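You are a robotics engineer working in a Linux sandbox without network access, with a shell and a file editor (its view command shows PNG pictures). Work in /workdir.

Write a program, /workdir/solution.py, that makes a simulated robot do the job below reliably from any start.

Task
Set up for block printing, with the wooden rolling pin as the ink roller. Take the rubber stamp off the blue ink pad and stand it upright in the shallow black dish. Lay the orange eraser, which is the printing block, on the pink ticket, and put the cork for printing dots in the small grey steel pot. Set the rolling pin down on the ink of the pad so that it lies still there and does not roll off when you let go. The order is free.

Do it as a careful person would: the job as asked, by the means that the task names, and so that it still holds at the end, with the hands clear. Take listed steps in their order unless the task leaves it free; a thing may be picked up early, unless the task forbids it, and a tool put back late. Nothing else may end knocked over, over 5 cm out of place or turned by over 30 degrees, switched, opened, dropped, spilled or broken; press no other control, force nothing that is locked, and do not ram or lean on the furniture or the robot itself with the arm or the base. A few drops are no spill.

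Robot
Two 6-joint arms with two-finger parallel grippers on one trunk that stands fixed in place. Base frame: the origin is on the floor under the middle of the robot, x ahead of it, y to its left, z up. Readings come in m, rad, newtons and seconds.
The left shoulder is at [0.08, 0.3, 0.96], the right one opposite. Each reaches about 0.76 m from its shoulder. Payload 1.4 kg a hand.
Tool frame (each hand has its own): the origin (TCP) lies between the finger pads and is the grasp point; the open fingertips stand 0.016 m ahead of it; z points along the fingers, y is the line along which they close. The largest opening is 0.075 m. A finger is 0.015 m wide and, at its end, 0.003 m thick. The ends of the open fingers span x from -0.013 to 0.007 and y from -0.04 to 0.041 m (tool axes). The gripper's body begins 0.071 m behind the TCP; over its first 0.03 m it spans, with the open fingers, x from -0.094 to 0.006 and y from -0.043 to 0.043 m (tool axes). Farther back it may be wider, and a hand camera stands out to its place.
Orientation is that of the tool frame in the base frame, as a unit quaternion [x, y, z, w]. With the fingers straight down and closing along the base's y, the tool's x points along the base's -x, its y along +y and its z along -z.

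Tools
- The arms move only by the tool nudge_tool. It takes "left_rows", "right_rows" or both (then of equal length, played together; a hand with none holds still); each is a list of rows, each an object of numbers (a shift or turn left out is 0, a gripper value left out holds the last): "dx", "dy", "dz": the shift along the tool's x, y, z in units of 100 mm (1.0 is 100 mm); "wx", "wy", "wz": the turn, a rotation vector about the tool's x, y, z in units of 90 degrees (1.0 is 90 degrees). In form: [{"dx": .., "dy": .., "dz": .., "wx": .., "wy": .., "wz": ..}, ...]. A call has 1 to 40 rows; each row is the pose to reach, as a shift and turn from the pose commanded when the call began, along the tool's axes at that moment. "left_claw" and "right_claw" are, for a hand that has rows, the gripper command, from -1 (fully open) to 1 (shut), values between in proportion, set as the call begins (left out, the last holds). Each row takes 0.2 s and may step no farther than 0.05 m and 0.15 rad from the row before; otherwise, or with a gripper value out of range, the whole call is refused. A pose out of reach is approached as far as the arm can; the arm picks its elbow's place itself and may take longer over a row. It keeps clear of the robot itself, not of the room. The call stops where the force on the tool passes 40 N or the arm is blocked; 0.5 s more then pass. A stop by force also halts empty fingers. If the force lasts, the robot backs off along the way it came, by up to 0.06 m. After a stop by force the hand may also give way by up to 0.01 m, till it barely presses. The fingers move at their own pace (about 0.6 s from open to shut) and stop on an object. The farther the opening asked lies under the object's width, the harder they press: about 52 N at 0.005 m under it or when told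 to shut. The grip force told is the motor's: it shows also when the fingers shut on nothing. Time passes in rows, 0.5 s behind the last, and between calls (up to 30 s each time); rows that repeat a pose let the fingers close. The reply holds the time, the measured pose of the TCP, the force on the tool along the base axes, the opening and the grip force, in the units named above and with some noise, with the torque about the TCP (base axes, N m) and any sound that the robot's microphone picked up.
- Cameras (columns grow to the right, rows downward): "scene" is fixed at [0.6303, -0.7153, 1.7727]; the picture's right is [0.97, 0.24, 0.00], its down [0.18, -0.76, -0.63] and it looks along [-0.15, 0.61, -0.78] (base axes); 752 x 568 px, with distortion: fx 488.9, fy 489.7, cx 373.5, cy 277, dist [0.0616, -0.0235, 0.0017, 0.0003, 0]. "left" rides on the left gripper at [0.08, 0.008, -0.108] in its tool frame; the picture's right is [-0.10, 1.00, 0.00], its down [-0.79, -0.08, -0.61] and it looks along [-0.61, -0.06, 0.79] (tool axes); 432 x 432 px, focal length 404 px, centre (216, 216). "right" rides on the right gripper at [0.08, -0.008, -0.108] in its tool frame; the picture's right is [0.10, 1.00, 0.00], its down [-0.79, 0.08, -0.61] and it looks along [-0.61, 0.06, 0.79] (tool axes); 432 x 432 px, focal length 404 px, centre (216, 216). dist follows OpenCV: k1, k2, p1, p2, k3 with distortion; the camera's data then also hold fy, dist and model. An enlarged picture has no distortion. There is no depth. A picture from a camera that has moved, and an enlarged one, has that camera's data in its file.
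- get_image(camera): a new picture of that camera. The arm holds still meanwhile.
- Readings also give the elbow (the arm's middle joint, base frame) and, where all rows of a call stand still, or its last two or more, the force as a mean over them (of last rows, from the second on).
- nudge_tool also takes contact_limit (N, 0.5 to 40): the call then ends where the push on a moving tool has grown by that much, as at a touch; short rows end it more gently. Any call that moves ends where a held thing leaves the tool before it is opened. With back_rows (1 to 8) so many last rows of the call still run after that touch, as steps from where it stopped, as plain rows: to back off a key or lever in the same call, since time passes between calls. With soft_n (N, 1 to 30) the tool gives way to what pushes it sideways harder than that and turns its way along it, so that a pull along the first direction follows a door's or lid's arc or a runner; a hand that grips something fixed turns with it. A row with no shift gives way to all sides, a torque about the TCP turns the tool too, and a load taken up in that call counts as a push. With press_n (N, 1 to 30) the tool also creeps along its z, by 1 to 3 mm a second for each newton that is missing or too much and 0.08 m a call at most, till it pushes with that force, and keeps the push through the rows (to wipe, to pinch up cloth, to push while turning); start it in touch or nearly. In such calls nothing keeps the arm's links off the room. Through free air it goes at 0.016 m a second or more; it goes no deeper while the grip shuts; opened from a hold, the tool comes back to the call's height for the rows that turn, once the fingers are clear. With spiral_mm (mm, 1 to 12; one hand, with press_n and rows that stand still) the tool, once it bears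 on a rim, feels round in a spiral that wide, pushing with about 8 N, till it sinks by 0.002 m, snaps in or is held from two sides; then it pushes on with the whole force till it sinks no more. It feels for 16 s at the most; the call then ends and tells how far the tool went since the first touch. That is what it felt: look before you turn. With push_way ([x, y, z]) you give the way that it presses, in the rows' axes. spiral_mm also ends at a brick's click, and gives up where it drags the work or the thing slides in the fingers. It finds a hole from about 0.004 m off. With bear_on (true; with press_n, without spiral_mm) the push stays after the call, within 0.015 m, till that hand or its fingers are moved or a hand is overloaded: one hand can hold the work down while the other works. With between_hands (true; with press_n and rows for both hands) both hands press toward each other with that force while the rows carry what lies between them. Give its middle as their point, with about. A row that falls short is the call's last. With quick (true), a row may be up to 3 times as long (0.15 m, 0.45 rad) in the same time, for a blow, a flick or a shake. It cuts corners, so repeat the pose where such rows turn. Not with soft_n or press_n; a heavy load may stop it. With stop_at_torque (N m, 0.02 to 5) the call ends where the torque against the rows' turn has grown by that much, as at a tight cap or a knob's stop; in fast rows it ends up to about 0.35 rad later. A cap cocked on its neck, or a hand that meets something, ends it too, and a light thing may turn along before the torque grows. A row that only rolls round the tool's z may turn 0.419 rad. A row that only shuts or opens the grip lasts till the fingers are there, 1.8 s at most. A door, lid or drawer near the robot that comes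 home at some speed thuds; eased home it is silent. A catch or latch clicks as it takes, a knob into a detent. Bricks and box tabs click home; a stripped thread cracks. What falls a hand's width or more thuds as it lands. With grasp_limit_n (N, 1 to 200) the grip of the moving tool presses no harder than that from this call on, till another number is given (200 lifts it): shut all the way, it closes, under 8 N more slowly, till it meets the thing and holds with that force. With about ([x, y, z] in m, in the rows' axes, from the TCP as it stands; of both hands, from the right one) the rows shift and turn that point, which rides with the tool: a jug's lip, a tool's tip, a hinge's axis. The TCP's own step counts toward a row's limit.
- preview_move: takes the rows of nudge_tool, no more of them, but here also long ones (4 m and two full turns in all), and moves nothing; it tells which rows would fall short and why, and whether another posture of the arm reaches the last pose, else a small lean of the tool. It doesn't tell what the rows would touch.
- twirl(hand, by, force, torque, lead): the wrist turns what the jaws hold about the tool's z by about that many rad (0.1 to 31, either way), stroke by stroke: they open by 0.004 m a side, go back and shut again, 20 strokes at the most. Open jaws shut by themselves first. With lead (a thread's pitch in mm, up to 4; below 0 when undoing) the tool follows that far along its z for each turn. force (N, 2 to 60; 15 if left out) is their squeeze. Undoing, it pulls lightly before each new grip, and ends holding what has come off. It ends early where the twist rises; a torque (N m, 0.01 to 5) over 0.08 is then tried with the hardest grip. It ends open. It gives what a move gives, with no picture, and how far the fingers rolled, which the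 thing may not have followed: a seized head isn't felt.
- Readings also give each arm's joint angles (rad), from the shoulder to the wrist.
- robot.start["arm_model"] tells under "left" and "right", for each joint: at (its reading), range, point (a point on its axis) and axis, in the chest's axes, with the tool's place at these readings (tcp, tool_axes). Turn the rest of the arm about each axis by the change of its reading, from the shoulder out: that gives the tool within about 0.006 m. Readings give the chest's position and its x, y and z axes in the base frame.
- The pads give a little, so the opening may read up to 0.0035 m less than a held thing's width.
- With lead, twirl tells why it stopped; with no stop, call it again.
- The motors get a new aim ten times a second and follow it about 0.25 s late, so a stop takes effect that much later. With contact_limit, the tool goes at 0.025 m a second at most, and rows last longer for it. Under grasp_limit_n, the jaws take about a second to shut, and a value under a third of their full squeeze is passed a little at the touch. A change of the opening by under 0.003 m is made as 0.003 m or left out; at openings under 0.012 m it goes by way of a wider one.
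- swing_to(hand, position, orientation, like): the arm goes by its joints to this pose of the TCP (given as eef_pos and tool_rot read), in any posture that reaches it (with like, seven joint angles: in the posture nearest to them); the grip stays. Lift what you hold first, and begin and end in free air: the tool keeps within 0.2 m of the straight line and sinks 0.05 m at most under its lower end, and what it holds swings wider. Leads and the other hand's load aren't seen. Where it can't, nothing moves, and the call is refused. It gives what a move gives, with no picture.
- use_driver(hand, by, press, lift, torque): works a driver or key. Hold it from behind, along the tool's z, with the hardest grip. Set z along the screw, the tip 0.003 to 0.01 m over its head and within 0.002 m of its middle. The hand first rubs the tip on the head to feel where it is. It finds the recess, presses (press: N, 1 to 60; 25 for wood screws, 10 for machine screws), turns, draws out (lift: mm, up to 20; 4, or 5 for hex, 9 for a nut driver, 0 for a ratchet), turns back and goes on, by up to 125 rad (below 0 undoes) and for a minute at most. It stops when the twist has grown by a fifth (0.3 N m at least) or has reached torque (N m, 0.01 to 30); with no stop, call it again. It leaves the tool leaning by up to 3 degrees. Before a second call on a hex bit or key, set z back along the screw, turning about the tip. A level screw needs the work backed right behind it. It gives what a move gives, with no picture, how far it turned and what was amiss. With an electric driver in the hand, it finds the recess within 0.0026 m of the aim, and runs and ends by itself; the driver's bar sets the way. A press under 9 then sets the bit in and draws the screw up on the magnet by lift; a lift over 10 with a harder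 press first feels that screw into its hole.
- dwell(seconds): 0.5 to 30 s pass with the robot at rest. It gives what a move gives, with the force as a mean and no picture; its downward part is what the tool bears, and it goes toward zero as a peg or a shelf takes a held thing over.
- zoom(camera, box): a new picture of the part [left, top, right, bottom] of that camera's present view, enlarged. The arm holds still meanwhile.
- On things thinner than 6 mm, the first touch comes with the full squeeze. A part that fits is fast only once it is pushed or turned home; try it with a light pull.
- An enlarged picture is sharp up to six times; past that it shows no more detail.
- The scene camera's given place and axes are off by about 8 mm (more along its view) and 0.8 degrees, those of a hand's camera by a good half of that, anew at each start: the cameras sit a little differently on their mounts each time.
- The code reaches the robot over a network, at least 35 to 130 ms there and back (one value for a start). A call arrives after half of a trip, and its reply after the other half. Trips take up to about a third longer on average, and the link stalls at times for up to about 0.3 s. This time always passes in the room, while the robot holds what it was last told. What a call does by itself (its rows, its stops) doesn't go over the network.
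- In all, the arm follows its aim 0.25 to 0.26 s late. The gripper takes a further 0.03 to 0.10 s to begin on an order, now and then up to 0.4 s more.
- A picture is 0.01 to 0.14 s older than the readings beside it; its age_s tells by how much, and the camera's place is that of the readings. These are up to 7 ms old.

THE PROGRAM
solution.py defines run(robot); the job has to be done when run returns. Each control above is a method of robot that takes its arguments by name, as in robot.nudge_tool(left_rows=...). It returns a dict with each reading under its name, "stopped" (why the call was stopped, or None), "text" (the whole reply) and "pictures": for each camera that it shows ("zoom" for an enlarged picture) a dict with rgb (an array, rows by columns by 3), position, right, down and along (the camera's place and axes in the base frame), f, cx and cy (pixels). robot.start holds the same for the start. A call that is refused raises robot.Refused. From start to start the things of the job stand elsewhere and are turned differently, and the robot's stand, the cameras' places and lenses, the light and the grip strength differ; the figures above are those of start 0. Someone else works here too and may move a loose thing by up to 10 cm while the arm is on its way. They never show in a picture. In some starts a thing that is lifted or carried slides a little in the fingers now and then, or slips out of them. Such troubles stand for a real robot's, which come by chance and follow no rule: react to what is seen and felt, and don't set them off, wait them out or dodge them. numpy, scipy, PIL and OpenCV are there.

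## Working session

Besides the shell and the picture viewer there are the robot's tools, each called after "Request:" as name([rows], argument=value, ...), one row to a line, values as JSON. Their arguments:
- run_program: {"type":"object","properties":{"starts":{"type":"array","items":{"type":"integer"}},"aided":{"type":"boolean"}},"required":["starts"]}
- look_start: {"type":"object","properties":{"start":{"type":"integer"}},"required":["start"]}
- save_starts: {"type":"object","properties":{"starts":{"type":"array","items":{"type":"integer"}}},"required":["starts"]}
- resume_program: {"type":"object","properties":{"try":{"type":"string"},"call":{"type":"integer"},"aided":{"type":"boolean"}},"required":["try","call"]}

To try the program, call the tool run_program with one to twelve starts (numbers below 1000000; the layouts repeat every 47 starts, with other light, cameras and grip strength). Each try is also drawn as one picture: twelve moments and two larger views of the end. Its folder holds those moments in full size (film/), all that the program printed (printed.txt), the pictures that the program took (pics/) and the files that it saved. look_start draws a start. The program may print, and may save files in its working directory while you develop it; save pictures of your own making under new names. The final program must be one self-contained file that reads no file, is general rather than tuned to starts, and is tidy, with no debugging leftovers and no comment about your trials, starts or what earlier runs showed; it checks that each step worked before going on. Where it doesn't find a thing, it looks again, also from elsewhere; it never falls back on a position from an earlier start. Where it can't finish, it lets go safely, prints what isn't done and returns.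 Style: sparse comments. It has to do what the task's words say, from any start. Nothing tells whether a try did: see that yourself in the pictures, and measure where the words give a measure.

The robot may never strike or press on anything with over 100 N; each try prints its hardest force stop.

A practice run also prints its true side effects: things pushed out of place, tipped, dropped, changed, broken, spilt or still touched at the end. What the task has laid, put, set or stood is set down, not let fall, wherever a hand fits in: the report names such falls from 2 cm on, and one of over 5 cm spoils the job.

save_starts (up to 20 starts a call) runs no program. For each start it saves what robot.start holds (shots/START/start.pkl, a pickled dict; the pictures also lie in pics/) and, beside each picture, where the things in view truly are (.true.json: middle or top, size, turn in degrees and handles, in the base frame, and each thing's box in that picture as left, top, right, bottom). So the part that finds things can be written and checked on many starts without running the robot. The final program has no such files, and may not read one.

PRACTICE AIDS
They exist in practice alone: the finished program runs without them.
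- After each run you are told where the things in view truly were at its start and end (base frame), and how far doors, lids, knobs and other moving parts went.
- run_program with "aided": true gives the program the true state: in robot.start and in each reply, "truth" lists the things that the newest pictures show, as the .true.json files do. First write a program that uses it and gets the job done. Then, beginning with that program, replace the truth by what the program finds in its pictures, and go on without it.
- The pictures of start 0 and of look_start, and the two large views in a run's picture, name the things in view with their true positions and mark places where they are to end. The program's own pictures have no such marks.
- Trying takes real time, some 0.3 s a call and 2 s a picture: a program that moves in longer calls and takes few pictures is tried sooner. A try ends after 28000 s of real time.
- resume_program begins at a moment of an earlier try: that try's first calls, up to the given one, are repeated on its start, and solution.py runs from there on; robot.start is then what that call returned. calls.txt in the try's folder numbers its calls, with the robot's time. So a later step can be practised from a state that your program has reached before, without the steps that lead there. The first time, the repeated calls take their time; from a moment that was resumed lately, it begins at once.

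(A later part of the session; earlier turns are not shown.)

View /workdir/dev/s.png

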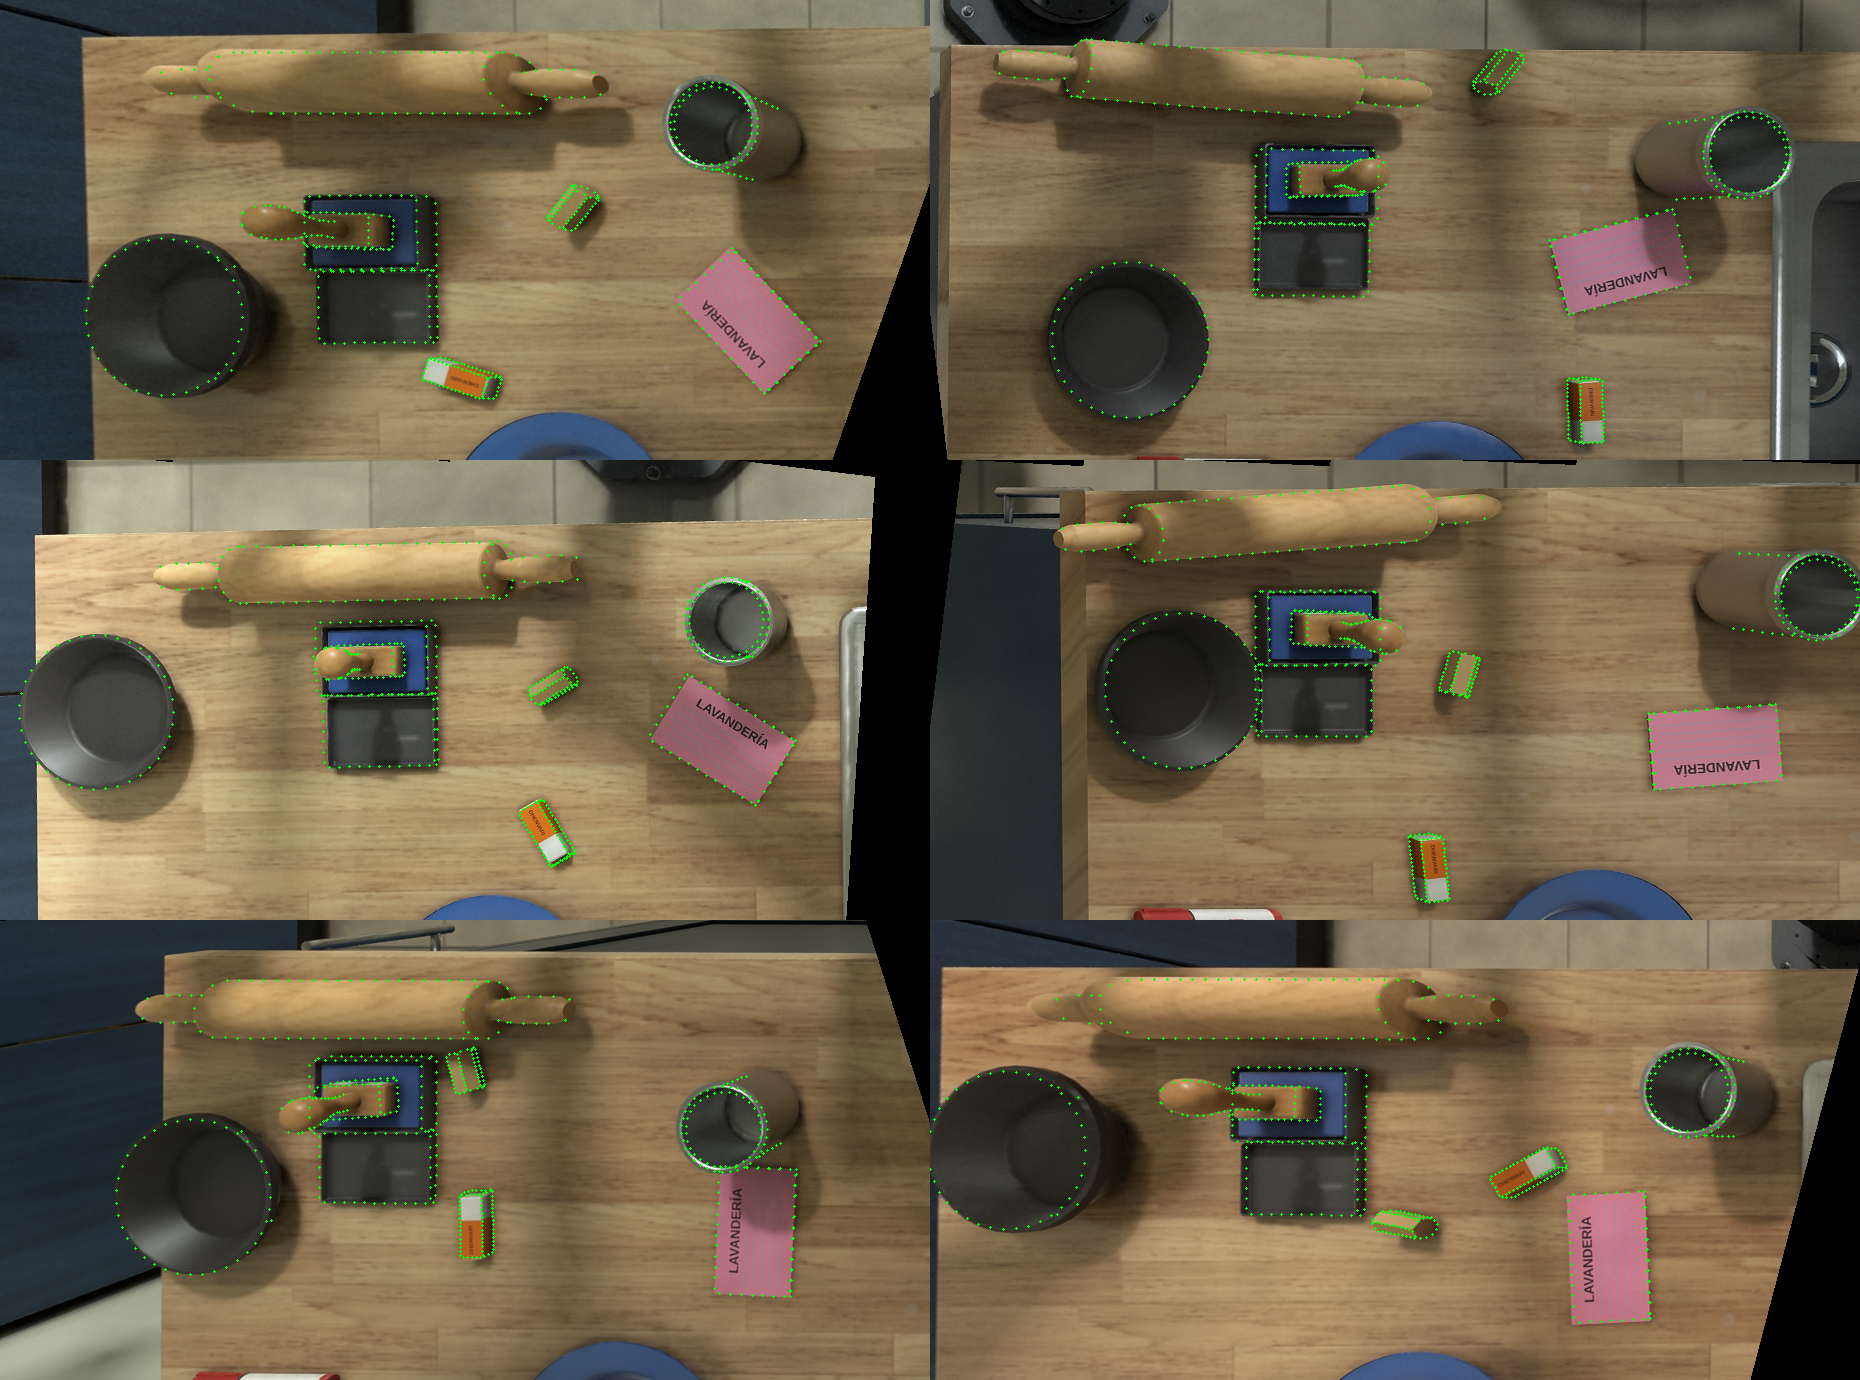

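```bash
cd /workdir; ls; ls dev src runs; wc -l src/*.py; cat src/a_geom.py src/b_shapes.py
```

```text
dev
pics
runs
shots
solution.py
src
start0
tab.py
dev:
ba.py
ba2.pkl
ba2.py
base.py
fing.py
fing2.py
fr.py
kin.py
m1.png
m2.png
m3.png
m4.png
m5.png
mont.py
mos.py
p1.py
p2.py
p3.py
reach.py
rect.py
reg.py
s.png
shape.py
sheet.py
tfind.py

runs:
002_start1
005_start6
006_start6
007_start6
008_start12
008_start26
008_start3
009_start13
009_start2
009_start31
009_start4
009_start45
009_start5
009_start50
009_start9

src:
a_geom.py
b_shapes.py
c_vision.py
d_kin.py
   91 src/a_geom.py
  150 src/b_shapes.py
  233 src/c_vision.py
   63 src/d_kin.py
  537 total
"""Sets up for block printing: stamp into the dish, cork into the pot, eraser onto the
ticket, rolling pin onto the ink pad.

The scene camera gives a map of the counter. Matching the wood grain in the hand
cameras' pictures to that map calibrates both arms and all cameras. The things are
found by fitting their outlines, and each grip and release is planned for reach and
clearance and checked by sight.
"""
import cv2
import numpy as np
from scipy.optimize import least_squares
from scipy.spatial.transform import Rotation

COUNTER = 0.91
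SIDES = ("left", "right")
EX, EY, UP = np.eye(3)
DOWN = np.diag([-1.0, 1.0, -1.0])
OPEN = 0.075
DEG = np.pi / 180


class Trouble(Exception):
    """A step did not work out; the things have to be looked at afresh."""


def turn(vector):
    return Rotation.from_rotvec(vector).as_matrix()


def about(axis, angle):
    return turn(np.multiply.outer(np.asarray(angle, float), axis))


def rotvec(matrix):
    return Rotation.from_matrix(matrix).as_rotvec()


def length(v):
    return np.linalg.norm(v, axis=-1)


def unit(v):
    return v / (length(v)[..., None] + 1e-12)


def wrap(angle):
    return (angle + np.pi) % (2 * np.pi) - np.pi


def grid(*axes):
    return np.stack(np.meshgrid(*axes, indexing="ij"), -1).reshape(-1, len(axes))


def span(limit, step):
    n = int(round(limit / step))
    return step * np.arange(-n, n + 1)


class Pose:
    """A rigid placement, or an array of them."""

    def __init__(self, p=(0, 0, 0), R=np.eye(3)):
        self.p, self.R = np.asarray(p, float), np.asarray(R, float)

    def __mul__(self, other):
        return Pose(self.p + (self.R @ other.p[..., None])[..., 0], self.R @ other.R)

    def __getitem__(self, i):
        return Pose(self.p[i], self.R[i])

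    def inverse(self):
        R = np.swapaxes(self.R, -1, -2)
        return Pose(-(R @ self.p[..., None])[..., 0], R)

    def apply(self, points):
        return self.p[..., None, :] + points @ np.swapaxes(self.R, -1, -2)

    def local(self, points):
        return (points - self.p) @ self.R

    def moved(self, twist):
        return Pose(self.p + twist[:3], turn(twist[3:]) @ self.R)

    def shifted(self, by):
        return Pose(self.p + by, self.R)

    @property
    def yaw(self):
        return np.arctan2(self.R[..., 1, 0], self.R[..., 0, 0])


class Prism:
    """A convex (y, z) polygon drawn out along x."""

    def __init__(self, polygon, half, step):
        a = np.array(polygon, float)
        d = np.roll(a, -1, 0) - a
        sides = np.c_[np.zeros(len(a)), unit(d[:, ::-1] * [1, -1])]
        self.normals = np.vstack([sides, EX, -EX])
        self.levels = np.r_[(sides[:, 1:] * a).sum(1), half, half]
        rows = []
        for i, corner in enumerate(a):
            edges = [(np.r_[-half, corner], 2 * half * EX, sides[i - 1])]
            edges += [(np.r_[s * half, corner], np.r_[0, d[i]], s * EX) for s in (-1, 1)]
            for start, run, face in edges:
                n = max(1, int(length(run) / step))
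                rows += [(start + run * (k + 0.5) / n, unit(run), sides[i], face) for k in range(n)]
        self.points, self.tangents, self.first, self.second = map(np.array, zip(*rows))
        self.skin = np.vstack([self.points] + [np.c_[np.full(len(a), x), a] for x in (-half, half)])

    def distance(self, points):
        return (points @ self.normals.T - self.levels).max(-1)

    def outline(self, eye):
        ray = unit(eye[..., None, :] - self.points)
        a, b = (ray * self.first).sum(-1), (ray * self.second).sum(-1)
        weight = (np.maximum(a, b) > 0.03) * np.where(np.minimum(a, b) < 0.1, 1.0, 0.4)
        return np.broadcast_to(self.points, ray.shape), np.cross(ray, self.tangents), weight


def box(half_x, y0, y1, z0, z1, step):
    return Prism([(y0, z0), (y1, z0), (y1, z1), (y0, z1)], half_x, step)


class Lathe:
    """A (radius, height) profile in mm, turned about an axis."""

    CELL, MARGIN = 0.0005, 0.06

    def __init__(self, profile, axis, step, flanks, rings):
        profile = np.array(profile) / 1000
        self.axis, self.u, self.v = axis, EY, np.cross(axis, EY)
        self.low = profile[:, 1].min() - self.MARGIN
        cells = (profile - [0, self.low]) / self.CELL
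        size = (cells.max(0) + self.MARGIN / self.CELL).astype(int)
        solid = cv2.fillPoly(np.zeros(size[::-1], np.uint8), [np.round(cells).astype(np.int32)], 1)
        depth = lambda m: cv2.distanceTransform(m, cv2.DIST_L2, cv2.DIST_MASK_PRECISE)
        self.table = (depth(1 - solid) - np.maximum(depth(solid) - 1, 0)) * self.CELL
        rows = []
        for i in flanks:
            run = profile[i + 1] - profile[i]
            n = max(1, int(length(run) / step))
            rows += [np.r_[profile[i] + run * (k + 0.5) / n, unit(run[::-1] * [1, -1])] for k in range(n)]
        self.flank = np.array(rows).T
        rows = []
        for i in rings:
            n = max(6, int(2 * np.pi * profile[i, 0] / step))
            rows += [(*profile[i], 2 * np.pi * k / n) for k in range(n)]
        r, h, angle = np.array(rows).reshape(-1, 3).T
        self.ring, self.tangents = self.place(r, h, angle), self.place(1.0, 0.0, angle + np.pi / 2)
        r, h = np.vstack([profile, self.flank[:2].T]).T
        self.skin = self.place(r, h, np.arange(12)[:, None] * 30 * DEG).reshape(-1, 3)

    def place(self, r, h, angle):
        parts = r * np.cos(angle), r * np.sin(angle), h + 0 * angle
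        return np.stack(parts, -1) @ np.array([self.u, self.v, self.axis])

    def distance(self, points):
        r, h = np.hypot(points @ self.u, points @ self.v), points @ self.axis - self.low
        rows, columns = self.table.shape
        return self.table[np.clip(h / self.CELL + 0.5, 0, rows - 1).astype(int),
                          np.minimum(r / self.CELL + 0.5, columns - 1).astype(int)]

    def outline(self, eye):
        r, h, nr, nh = self.flank
        a, b, c = ((eye @ e)[..., None] for e in (self.u, self.v, self.axis))
        cosine = (nr * r + nh * (h - c)) / (nr * np.hypot(a, b) + 1e-9)
        angles = [np.arctan2(b, a) + s * np.arccos(np.clip(cosine, -1, 1)) for s in (-1, 1)]
        ray = unit(eye[..., None, :] - self.ring)
        points = [self.place(r, h, t) for t in angles] + [np.broadcast_to(self.ring, ray.shape)]
        normals = [self.place(nr, nh, t) for t in angles] + [np.cross(ray, self.tangents)]
        weights = [1.0 * (abs(cosine) < 1)] * 2 + [np.ones(ray.shape[:-1])]
        return np.concatenate(points, -2), np.concatenate(normals, -2), np.concatenate(weights, -1)


class Thing:
    """A known shape with its colours, its ways of resting and, once found, its pose."""

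    def __init__(self, name, parts, paint, period, rests=None):
        self.name, self.parts, self.period = name, parts, period
        self.paint = [(colour, weight, np.array(points) / 1000) for colour, weight, points in paint]
        self.skin = np.vstack([part.skin for part in parts])
        self.radius = length(self.skin).max()
        self.rests = [Pose(-UP * (self.skin @ R.T)[:, 2].min(), R) for R in rests or [np.eye(3)]]
        self.pose = None

    def distance(self, points, pose=None):
        local = (pose or self.pose).local(points)
        return np.minimum.reduce([part.distance(local) for part in self.parts])

    def outline(self, pose, eye):
        """Points on the edges seen from the eye, the edges' normals, and weights."""
        local = (pose.inverse() * Pose(eye)).p
        points, normals, weights = zip(*(part.outline(local) for part in self.parts))
        normals = np.concatenate(normals, -2) @ np.swapaxes(pose.R, -1, -2)
        return pose.apply(np.concatenate(points, -2)), normals, np.concatenate(weights, -1)


def circle(radius, z, count=8):
    angle = 2 * np.pi * np.arange(count) / count
    return np.c_[radius * np.cos(angle), radius * np.sin(angle), np.full(count, z)]


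def make_things():
    knob = [(0, 20), (7.8, 20), (7, 31), (8.5, 39), (11.5, 47), (14.3, 55), (15.5, 62), (14.6, 68),
            (11.8, 73), (7, 76.8), (0, 78)]
    half_pin = [(0, 210), (8, 210), (12.8, 194), (12.8, 158), (9.5, 134), (9.5, 130), (24.5, 130), (27.5, 127)]
    pin = [(r, -h) for r, h in half_pin] + half_pin[::-1]
    dish = [(0, 0), (54, 0), (72, 27), (75, 28), (75, 31.5), (71, 32), (52, 7), (0, 7)]
    pot = [(0, 0), (34, 0), (37.5, 4), (38, 60), (40, 61), (40, 64), (35.3, 65), (35, 3), (0, 3)]
    hexagon = circle(0.011, 0, 6)[:, :2]
    things = [
        Thing("ticket", [box(0.0635, -0.038, 0.038, 0, 0.0012, 0.01)],
              [("pink", 1, grid([-57, 0, 57], [-32, 0, 32], [1]))], np.pi),
        Thing("pad", [box(0.055, -0.036, 0.036, 0, 0.0155, 0.01), box(0.055, 0.037, 0.108, 0, 0.006, 0.01)],
              [("blue", 0.6, grid([-42, -20, 20, 42], [-23, 23], [14])),
               ("dark", 0.4, grid([-45, 0, 45], [55, 98], [3]))], 2 * np.pi),
        Thing("dish", [Lathe(dish, UP, 0.012, [1], [4])],
              [("dark", 1, np.vstack([circle(68, 30, 12), circle(35, 25)])),
               ("dark", -0.5, circle(100, 15, 12))], 0),
        Thing("pot", [Lathe(pot, UP, 0.007, [2], [5, 6])],
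              [("grey", 1, np.vstack([circle(36, 65), circle(18, 65, 4)])),
               ("grey", -0.5, circle(52, 65))], 0),
        Thing("pin", [Lathe(pin, EX, 0.012, [1, 2, 3, 7, 11, 12, 13], [7, 8])],
              [("wood", 0.6, grid([-190, -110, -55, 0, 55, 110, 190], [0], [0])),
               ("tan", 0.4, grid([-100, -50, 0, 50, 100], [-15, 15], [0])),
               ("tan", -0.3, grid([-100, -50, 0, 50, 100], [-55, 55], [0]))], np.pi),
        Thing("stamp", [box(0.031, -0.016, 0.016, 0.002, 0.020, 0.006), Lathe(knob, UP, 0.003, range(1, 10), [])],
              [("wood", 0.6, [(0, 0, 62), (0, 0, 35), (-22, 0, 18), (22, 0, 18)]),
               ("tan", 0.4, [(0, 0, 66), (0, 0, 50), (-22, 0, 18), (22, 0, 18)])], np.pi),
        Thing("eraser", [box(0.031, -0.011, 0.011, -0.006, 0.006, 0.004)],
              [("orange", 0.7, grid([-25, -12, 2], [-6, 6], [6])),
               ("grey", 0.3, grid([16, 25], [-6, 6], [6]))], 2 * np.pi),
        Thing("cork", [Prism(hexagon, 0.02, 0.004)],
              [("tan", 1, grid([-15, 0, 15], [-5, 5], [0])),
               ("tan", -0.6, np.vstack([grid([-12, 12], [-24, 24], [0]), grid([-33, 33], [0], [0])]))], np.pi,
              [np.eye(3), about(EX, 30 * DEG)]),
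    ]
    return {thing.name: thing for thing in things}
```

```bash
cd /workdir; cat src/c_vision.py src/d_kin.py
```

```text
def blur(image, sigma):
    return cv2.GaussianBlur(image, (0, 0), sigma)


def ramp(value, start, end):
    return np.clip((value - start) / (end - start), 0, 1)


def sample(image, uv, how=cv2.INTER_LINEAR):
    flat = uv.reshape(-1, 2).astype(np.float32)
    padded = np.resize(flat, (len(flat) // 1024 + 1, 1024, 2))
    values = cv2.remap(image, padded, None, how).reshape(-1, *image.shape[2:])
    return values[:len(flat)].reshape(uv.shape[:-1] + image.shape[2:])


def contrast(change):
    return np.sqrt(change ** 2 @ np.float32([1, 2.5, 2.5]))


class View:
    """A picture with its camera's pose, and a mask of the pixels that show the room."""

    def __init__(self, rgb, pose, focal, centre):
        self.rgb, self.pose, self.focal, self.centre = rgb, pose, focal, np.array(centre)
        self.mask = np.pad(np.ones(np.subtract(rgb.shape[:2], 6), np.uint8), 3)
        r, g, b = np.moveaxis(np.log(blur(rgb.astype(np.float32), 0.6) + 6), -1, 0)
        self.tones = np.dstack([(r + g + b) / 3, r - g, g - b])
        self.maps = {}

    @classmethod
    def of(cls, picture):
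        axes = np.array([picture[key] for key in ("right", "down", "along")]).T
        pose = Pose(picture["position"], Rotation.from_matrix(axes).as_matrix())
        return cls(picture["rgb"], pose, picture["f"], (picture["cx"] - 0.5, picture["cy"] - 0.5))

    def project(self, points, pose=None):
        d = (pose or self.pose).local(points)
        return np.clip(self.centre + self.focal * d[..., :2] / np.maximum(d[..., 2:], 1e-3), -2e4, 2e4)

    def rays(self, uv):
        return np.concatenate([(uv - self.centre) / self.focal, np.ones_like(uv[..., :1])], -1)

    def shows(self, uv):
        return sample(self.mask, uv, cv2.INTER_NEAREST) > 0

    def hide(self, points, margin, mask=None):
        mask = self.mask if mask is None else mask
        hull = cv2.convexHull(self.project(points).astype(np.int32))
        cv2.fillConvexPoly(mask, hull, 0)
        cv2.polylines(mask, [hull], True, 0, int(2 * margin))

    def across(self, normals):
        return unit((normals @ self.pose.R)[..., :2])

    def wood_tone(self):
        a, b = self.tones[::4, ::4, 1], self.tones[::4, ::4, 2]
        wood = (self.mask[::4, ::4] > 0) & (a > 0.05) & (a < 0.5) & (b > 0.15) & (b < 0.7)
        return np.median(self.tones[::4, ::4][wood], 0) if wood.any() else np.float32([4.7, 0.2, 0.32])

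    def colour(self, name):
        """How well each pixel has the colour, judged against the counter's wood."""
        if name not in self.maps:
            light, a, b = np.moveaxis(blur(self.tones, 1.5) - self.wood_tone(), -1, 0)
            grey = ramp(a + b, -0.2, -0.33) * ramp(a + b, -1.0, -0.8) * ramp(a, 0.02, -0.05)
            wood = ramp(abs(a), 0.25, 0.15) * ramp(b, -0.2, -0.12) * ramp(b, 0.6, 0.45)
            self.maps.update(
                grey=grey, wood=wood, dark=grey * ramp(light, 0, -0.35),
                tan=wood * ramp(b - np.maximum(1.2 * a, -0.03), 0, 0.16),
                pink=ramp(a, 0.02, 0.1) * ramp(b, -0.2, -0.35) * ramp(a, 0.7, 0.55),
                blue=ramp(a + b, -0.85, -1.1), orange=ramp(a, 0.18, 0.3) * ramp(b, 0.25, 0.45))
        return self.maps[name]

    def ridges(self):
        """Edge strength in eight directions, spread by a few pixels."""
        if "ridges" not in self.maps:
            dv, du = np.gradient(blur(self.tones, 1.0), axis=(0, 1))
            whole = np.hypot(contrast(du), contrast(dv))
            layers = []
            for angle in np.arange(8, dtype=np.float32) * np.pi / 8:
                part = contrast(du * np.cos(angle) + dv * np.sin(angle))
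                strength = part ** 2 / (part ** 2 + 0.03 ** 2) * (part / (whole + 1e-6)) ** 6
                layers.append(cv2.dilate(blur(strength, 1.0), np.ones((5, 5))))
            self.maps["ridges"] = np.dstack(layers)
        return self.maps["ridges"]


def on_counter(pose, rays):
    d = rays @ pose.R.T
    return pose.p + d * (COUNTER - pose.p[2]) / np.minimum(d[..., 2:], -1e-3)


MAP_CELL, MAP_CORNER = 0.001, np.array([0.26, -0.72])
MAP_POINTS = np.dstack([*(MAP_CORNER[:, None, None] + MAP_CELL * np.mgrid[:720, :1440]), np.full((720, 1440), COUNTER)])


def flatten(view):
    """The view laid onto the counter's plane, with the size of its pixels there."""
    uv = view.project(MAP_POINTS).astype(np.float32)
    coarseness = ((MAP_POINTS - view.pose.p) ** 2).sum(-1) / view.focal / (view.pose.p[2] - COUNTER)
    return (cv2.remap(view.rgb, uv, None, cv2.INTER_LINEAR),
            cv2.remap(view.mask, uv, None, cv2.INTER_NEAREST), coarseness)


def mosaic(tiles):
    """Joins scene pictures into the one that their camera would take straight down."""
    total, weights = 0, 1e-6
    for rgb, mask, coarseness in map(flatten, tiles):
        weight = np.minimum(cv2.distanceTransform(mask, cv2.DIST_L2, 3), 40) * (MAP_CELL / coarseness) ** 2
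        total, weights = total + rgb * weight[..., None], weights + weight
    eye = tiles[0].pose.p
    pose = Pose(eye, np.array([EY, EX, -UP]).T)
    view = View((total / weights[..., None]).astype(np.uint8), pose, (eye[2] - COUNTER) / MAP_CELL,
                (eye[:2] - MAP_CORNER)[::-1] / MAP_CELL)
    view.mask = cv2.erode((weights > 1e-3).astype(np.uint8), np.ones((5, 5)))
    return view


def hidden(points, eye, solids):
    """Which points lie behind or in any of the (thing, pose) pairs."""
    way = eye - points
    steps = np.r_[0.002:0.03:0.002, 0.03:0.2:0.005]
    path = points[:, None] + unit(way)[:, None] * np.minimum(steps, length(way)[:, None])[..., None]
    behind = np.zeros(len(points), bool)
    for thing, pose in solids:
        if length(path[::4, ::4] - pose.p).min() < thing.radius + 0.04:
            behind |= thing.distance(path, pose).min(1) < -0.0007
    return behind


def edge_profiles(view, uv, normal, pixel, reach, spread):
    """Edge quality (0 to 1) along each normal, in steps of `pixel` pixels."""
    along = normal[:, ::-1] * [1, -1]
    offsets = np.arange(-reach - 1, reach + 2)[:, None, None] * normal[:, None, None]
    offsets = offsets + np.linspace(-2, 2, 5)[:, None] * along[:, None, None]
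    tones = sample(view.tones, uv[:, None, None] + pixel * offsets).mean(2)
    strength = contrast(tones[:, 2:] - tones[:, :-2]).astype(np.float32)
    peak = cv2.dilate(strength, np.ones((1, 5))) + 1e-6
    quality = peak ** 2 / (peak ** 2 + 0.075 ** 2) * (strength / peak) ** 2
    return cv2.dilate(quality, np.ones((1, 2 * spread + 1)))


def fit(thing, pose, views, freedoms, others=(), rounds=3):
    """Moves the pose within the freedoms (twists) to where the outline meets the pictures' edges.

    Returns the pose, the mean edge quality and the share of the outline that was in sight.
    """
    freedoms = np.array(freedoms, float)
    lever = thing.radius * 0.8
    sizes = length(freedoms[:, :3]) + lever * length(freedoms[:, 3:])
    limit = 12000 ** (1 / len(sizes)) / 2
    score = seen = 0.0
    for left in range(rounds, 0, -1):
        cell = max(sizes.max() / limit, 0.0003)
        counts = np.maximum(np.round(sizes / cell), 1)
        trials = grid(*(span(1, 1 / n) for n in counts)).astype(np.float32)
        total, weight, whole = np.zeros(len(trials)), 0.0, 1e-9
        for view in views:
            points, normals, weights = thing.outline(pose, view.pose.p)
            keep = (weights > 0) & (points[:, 2] > COUNTER - 0.01) & ~hidden(points, view.pose.p, [(thing, pose)])
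            whole += weights[keep].sum()
            keep &= view.shows(view.project(points)) & ~hidden(points, view.pose.p, others)
            if keep.sum() < 4:
                continue
            points, normal, weights = points[keep], view.across(normals[keep]), weights[keep]
            uv = view.project(points)
            scale = view.focal / length(pose.p - view.pose.p)
            pixel = max(1.0, scale * min(max(cell, 0.0004), 0.001))
            moves = [view.project(points + 0.01 * (f[:3] + np.cross(f[3:], points - pose.p))) - uv for f in freedoms]
            shifts = trials @ np.float32((np.array(moves) * normal).sum(-1) * 100 / pixel)
            reach = int(abs(shifts).max()) + 2
            quality = edge_profiles(view, uv, normal, pixel, reach, int(0.6 * cell * scale / pixel))
            rows = np.broadcast_to(np.arange(len(uv), dtype=np.float32), shifts.shape)
            total += cv2.remap(quality, shifts + reach, np.ascontiguousarray(rows), cv2.INTER_LINEAR) @ weights
            weight += weights.sum()
        if weight == 0:
            return pose, 0.0, 0.0
        best = np.argmax(total / weight - 0.01 * (trials ** 2).sum(1))
        pose, score, seen = pose.moved(trials[best] @ freedoms), total[best] / weight, weight / whole
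        shrink = np.minimum(2.0 / counts, 0.7)
        freedoms, sizes = freedoms * shrink[:, None], sizes * shrink
    return pose, score, seen


def sliding(thing, shift, angle):
    twists = [np.r_[EX * shift, 0, 0, 0], np.r_[EY * shift, 0, 0, 0], np.r_[0, 0, 0, UP * angle]]
    return twists if thing.period else twists[:2]


def paint_score(thing, poses, view):
    score = 0
    for colour, weight, points in thing.paint:
        uv = view.project(poses.apply(points))
        shown = view.shows(uv)
        score = score + weight * (sample(view.colour(colour), uv) * shown).sum(-1) / np.maximum(
            shown.sum(-1), 0.5 * len(points))
    return score


def search(thing, view, spots, rests, others, count=6):
    """The likeliest poses of the thing at any of the spots: (score, pose), best first."""
    colour, _, points = thing.paint[0]
    reach = length(points).max()
    near = cv2.blur(view.colour(colour), (int(reach / MAP_CELL),) * 2)
    spots = spots[sample(near, view.project(spots + UP * rests[0].apply(points)[:, 2].mean())) > 0.1]
    step = min(0.007 / thing.radius, 12 * DEG)
    found = []
    for rest in rests:
        for yaw in np.arange(0, thing.period or step, step) if len(spots) else []:
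            turned = Pose(R=about(UP, yaw)) * rest
            poses = Pose(spots + turned.p, np.broadcast_to(turned.R, (len(spots), 3, 3)))
            paint = paint_score(thing, Pose(poses.p, turned.R), view)
            top = np.argsort(-paint)[:150]
            points, normals, weights = thing.outline(poses[top], view.pose.p)
            normal, (u, v) = view.across(normals), np.moveaxis(view.project(points).astype(int), -1, 0)
            layer = np.round(np.arctan2(normal[..., 1], normal[..., 0]) * 8 / np.pi).astype(int) % 8
            ridges = view.ridges()
            edges = ridges[v.clip(0, ridges.shape[0] - 1), u.clip(0, ridges.shape[1] - 1), layer]
            scores = paint[top] + 1.5 * (edges * weights).sum(-1) / weights.sum(-1)
            found += [(scores[i], poses[top[i]]) for i in np.argsort(-scores)[:25]]
    results, tried = [], []
    for _, pose in sorted(found, key=lambda item: -item[0]):
        if len(tried) == count:
            break
        if any(length(pose.p - old.p) < 0.012 and np.trace(pose.R.T @ old.R) > 2.8 for old in tried):
            continue
        tried.append(pose)
        if any(other.distance(pose.apply(thing.skin), at).min() < -0.005 for other, at in others):
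            continue
        pose, edges, seen = fit(thing, pose, [view], sliding(thing, 0.008, step), others)
        results.append(((paint_score(thing, pose, view) + 1.5 * edges) / 2.5 * ramp(seen, 0.15, 0.4), pose))
    return sorted(results, key=lambda item: -item[0])


class Linkage:
    """One arm's kinematics, from the robot's own model."""

    JOINTS = [0, 1, 3, 4, 5, 6]

    def __init__(self, model, chest):
        pick = lambda key: np.array(model[key], float)[self.JOINTS]
        self.at, self.range, self.axes = pick("at"), pick("range"), unit(pick("axis"))
        self.points = pick("point") + chest
        axes = Rotation.from_matrix(np.array(model["tool_axes"]).T).as_matrix()
        self.tool = Pose(np.array(model["tcp"]) + chest, axes)
        base, shoulder, elbow, wrist, swivel, roll = self.points
        centre = roll + self.axes[5] * ((swivel - roll) @ self.axes[5])
        self.centre = self.tool.local(centre)
        self.offset = length((shoulder - base)[:2])
        self.links = length(np.diff([shoulder, elbow, wrist, centre], axis=0))
        self.zero, self.signs = np.zeros(6), np.ones(6)
        angles = self.solve(self.tool)[0]
        signs = [np.sign(self.solve(self.forward(self.at + 0.05 * e))[0] - angles) @ e
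                 for e in np.eye(6)]
        self.signs = np.array(signs)
        self.zero = self.at - self.signs * angles

    def frames(self, q):
        pose, frames = Pose(), []
        for point, axis, angle in zip(self.points, self.axes, np.moveaxis(q - self.at, -1, 0)):
            R = about(axis, angle)
            pose = pose * Pose(point - R @ point, R)
            frames.append(pose)
        return frames

    def forward(self, q):
        return self.frames(q)[-1] * self.tool

    def hinges(self, q):
        frames = self.frames(q)
        points = np.stack([f.p + f.R @ p for f, p in zip(frames, self.points)], -2)
        return points, np.stack([f.R @ a for f, a in zip(frames, self.axes)], -2)

    def jacobian(self, q, point):
        points, axes = self.hinges(q)
        return np.hstack([np.cross(axes, point - points), axes]).T

    def solve(self, pose):
        """Joint angles for tool poses, and by how much each lies within reach (m)."""
        upper, fore, wrist = self.links
        centre = pose.p + pose.R @ self.centre - self.points[0]
        swing = np.arctan2(centre[..., 1], centre[..., 0])
        R = about(UP, -swing) @ pose.R
        x, z = R[..., 0], R[..., 2]
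        pitch = np.arctan2(z[..., 0], -z[..., 2])
        swivel = np.arcsin(np.clip(z[..., 1], -1, 1))
        back = np.stack([-np.cos(pitch), 0 * pitch, -np.sin(pitch)], -1)
        roll = np.arctan2((np.cross(back, x) * z).sum(-1), (back * x).sum(-1))
        out = length(centre[..., :2]) - self.offset - wrist * np.sin(pitch)
        up = centre[..., 2] + self.points[0, 2] - self.points[1, 2] + wrist * np.cos(pitch)
        reach = np.hypot(out, up)
        bend = np.arccos(np.clip((reach ** 2 - upper ** 2 - fore ** 2) / (2 * upper * fore), -1, 1))
        lean = np.arctan2(out, up) - np.arctan2(fore * np.sin(bend), upper + fore * np.cos(bend))
        angles = np.stack([swing, lean, bend, np.pi - pitch - lean - bend, swivel, roll], -1)
        return self.zero + self.signs * angles, upper + fore - reach
```

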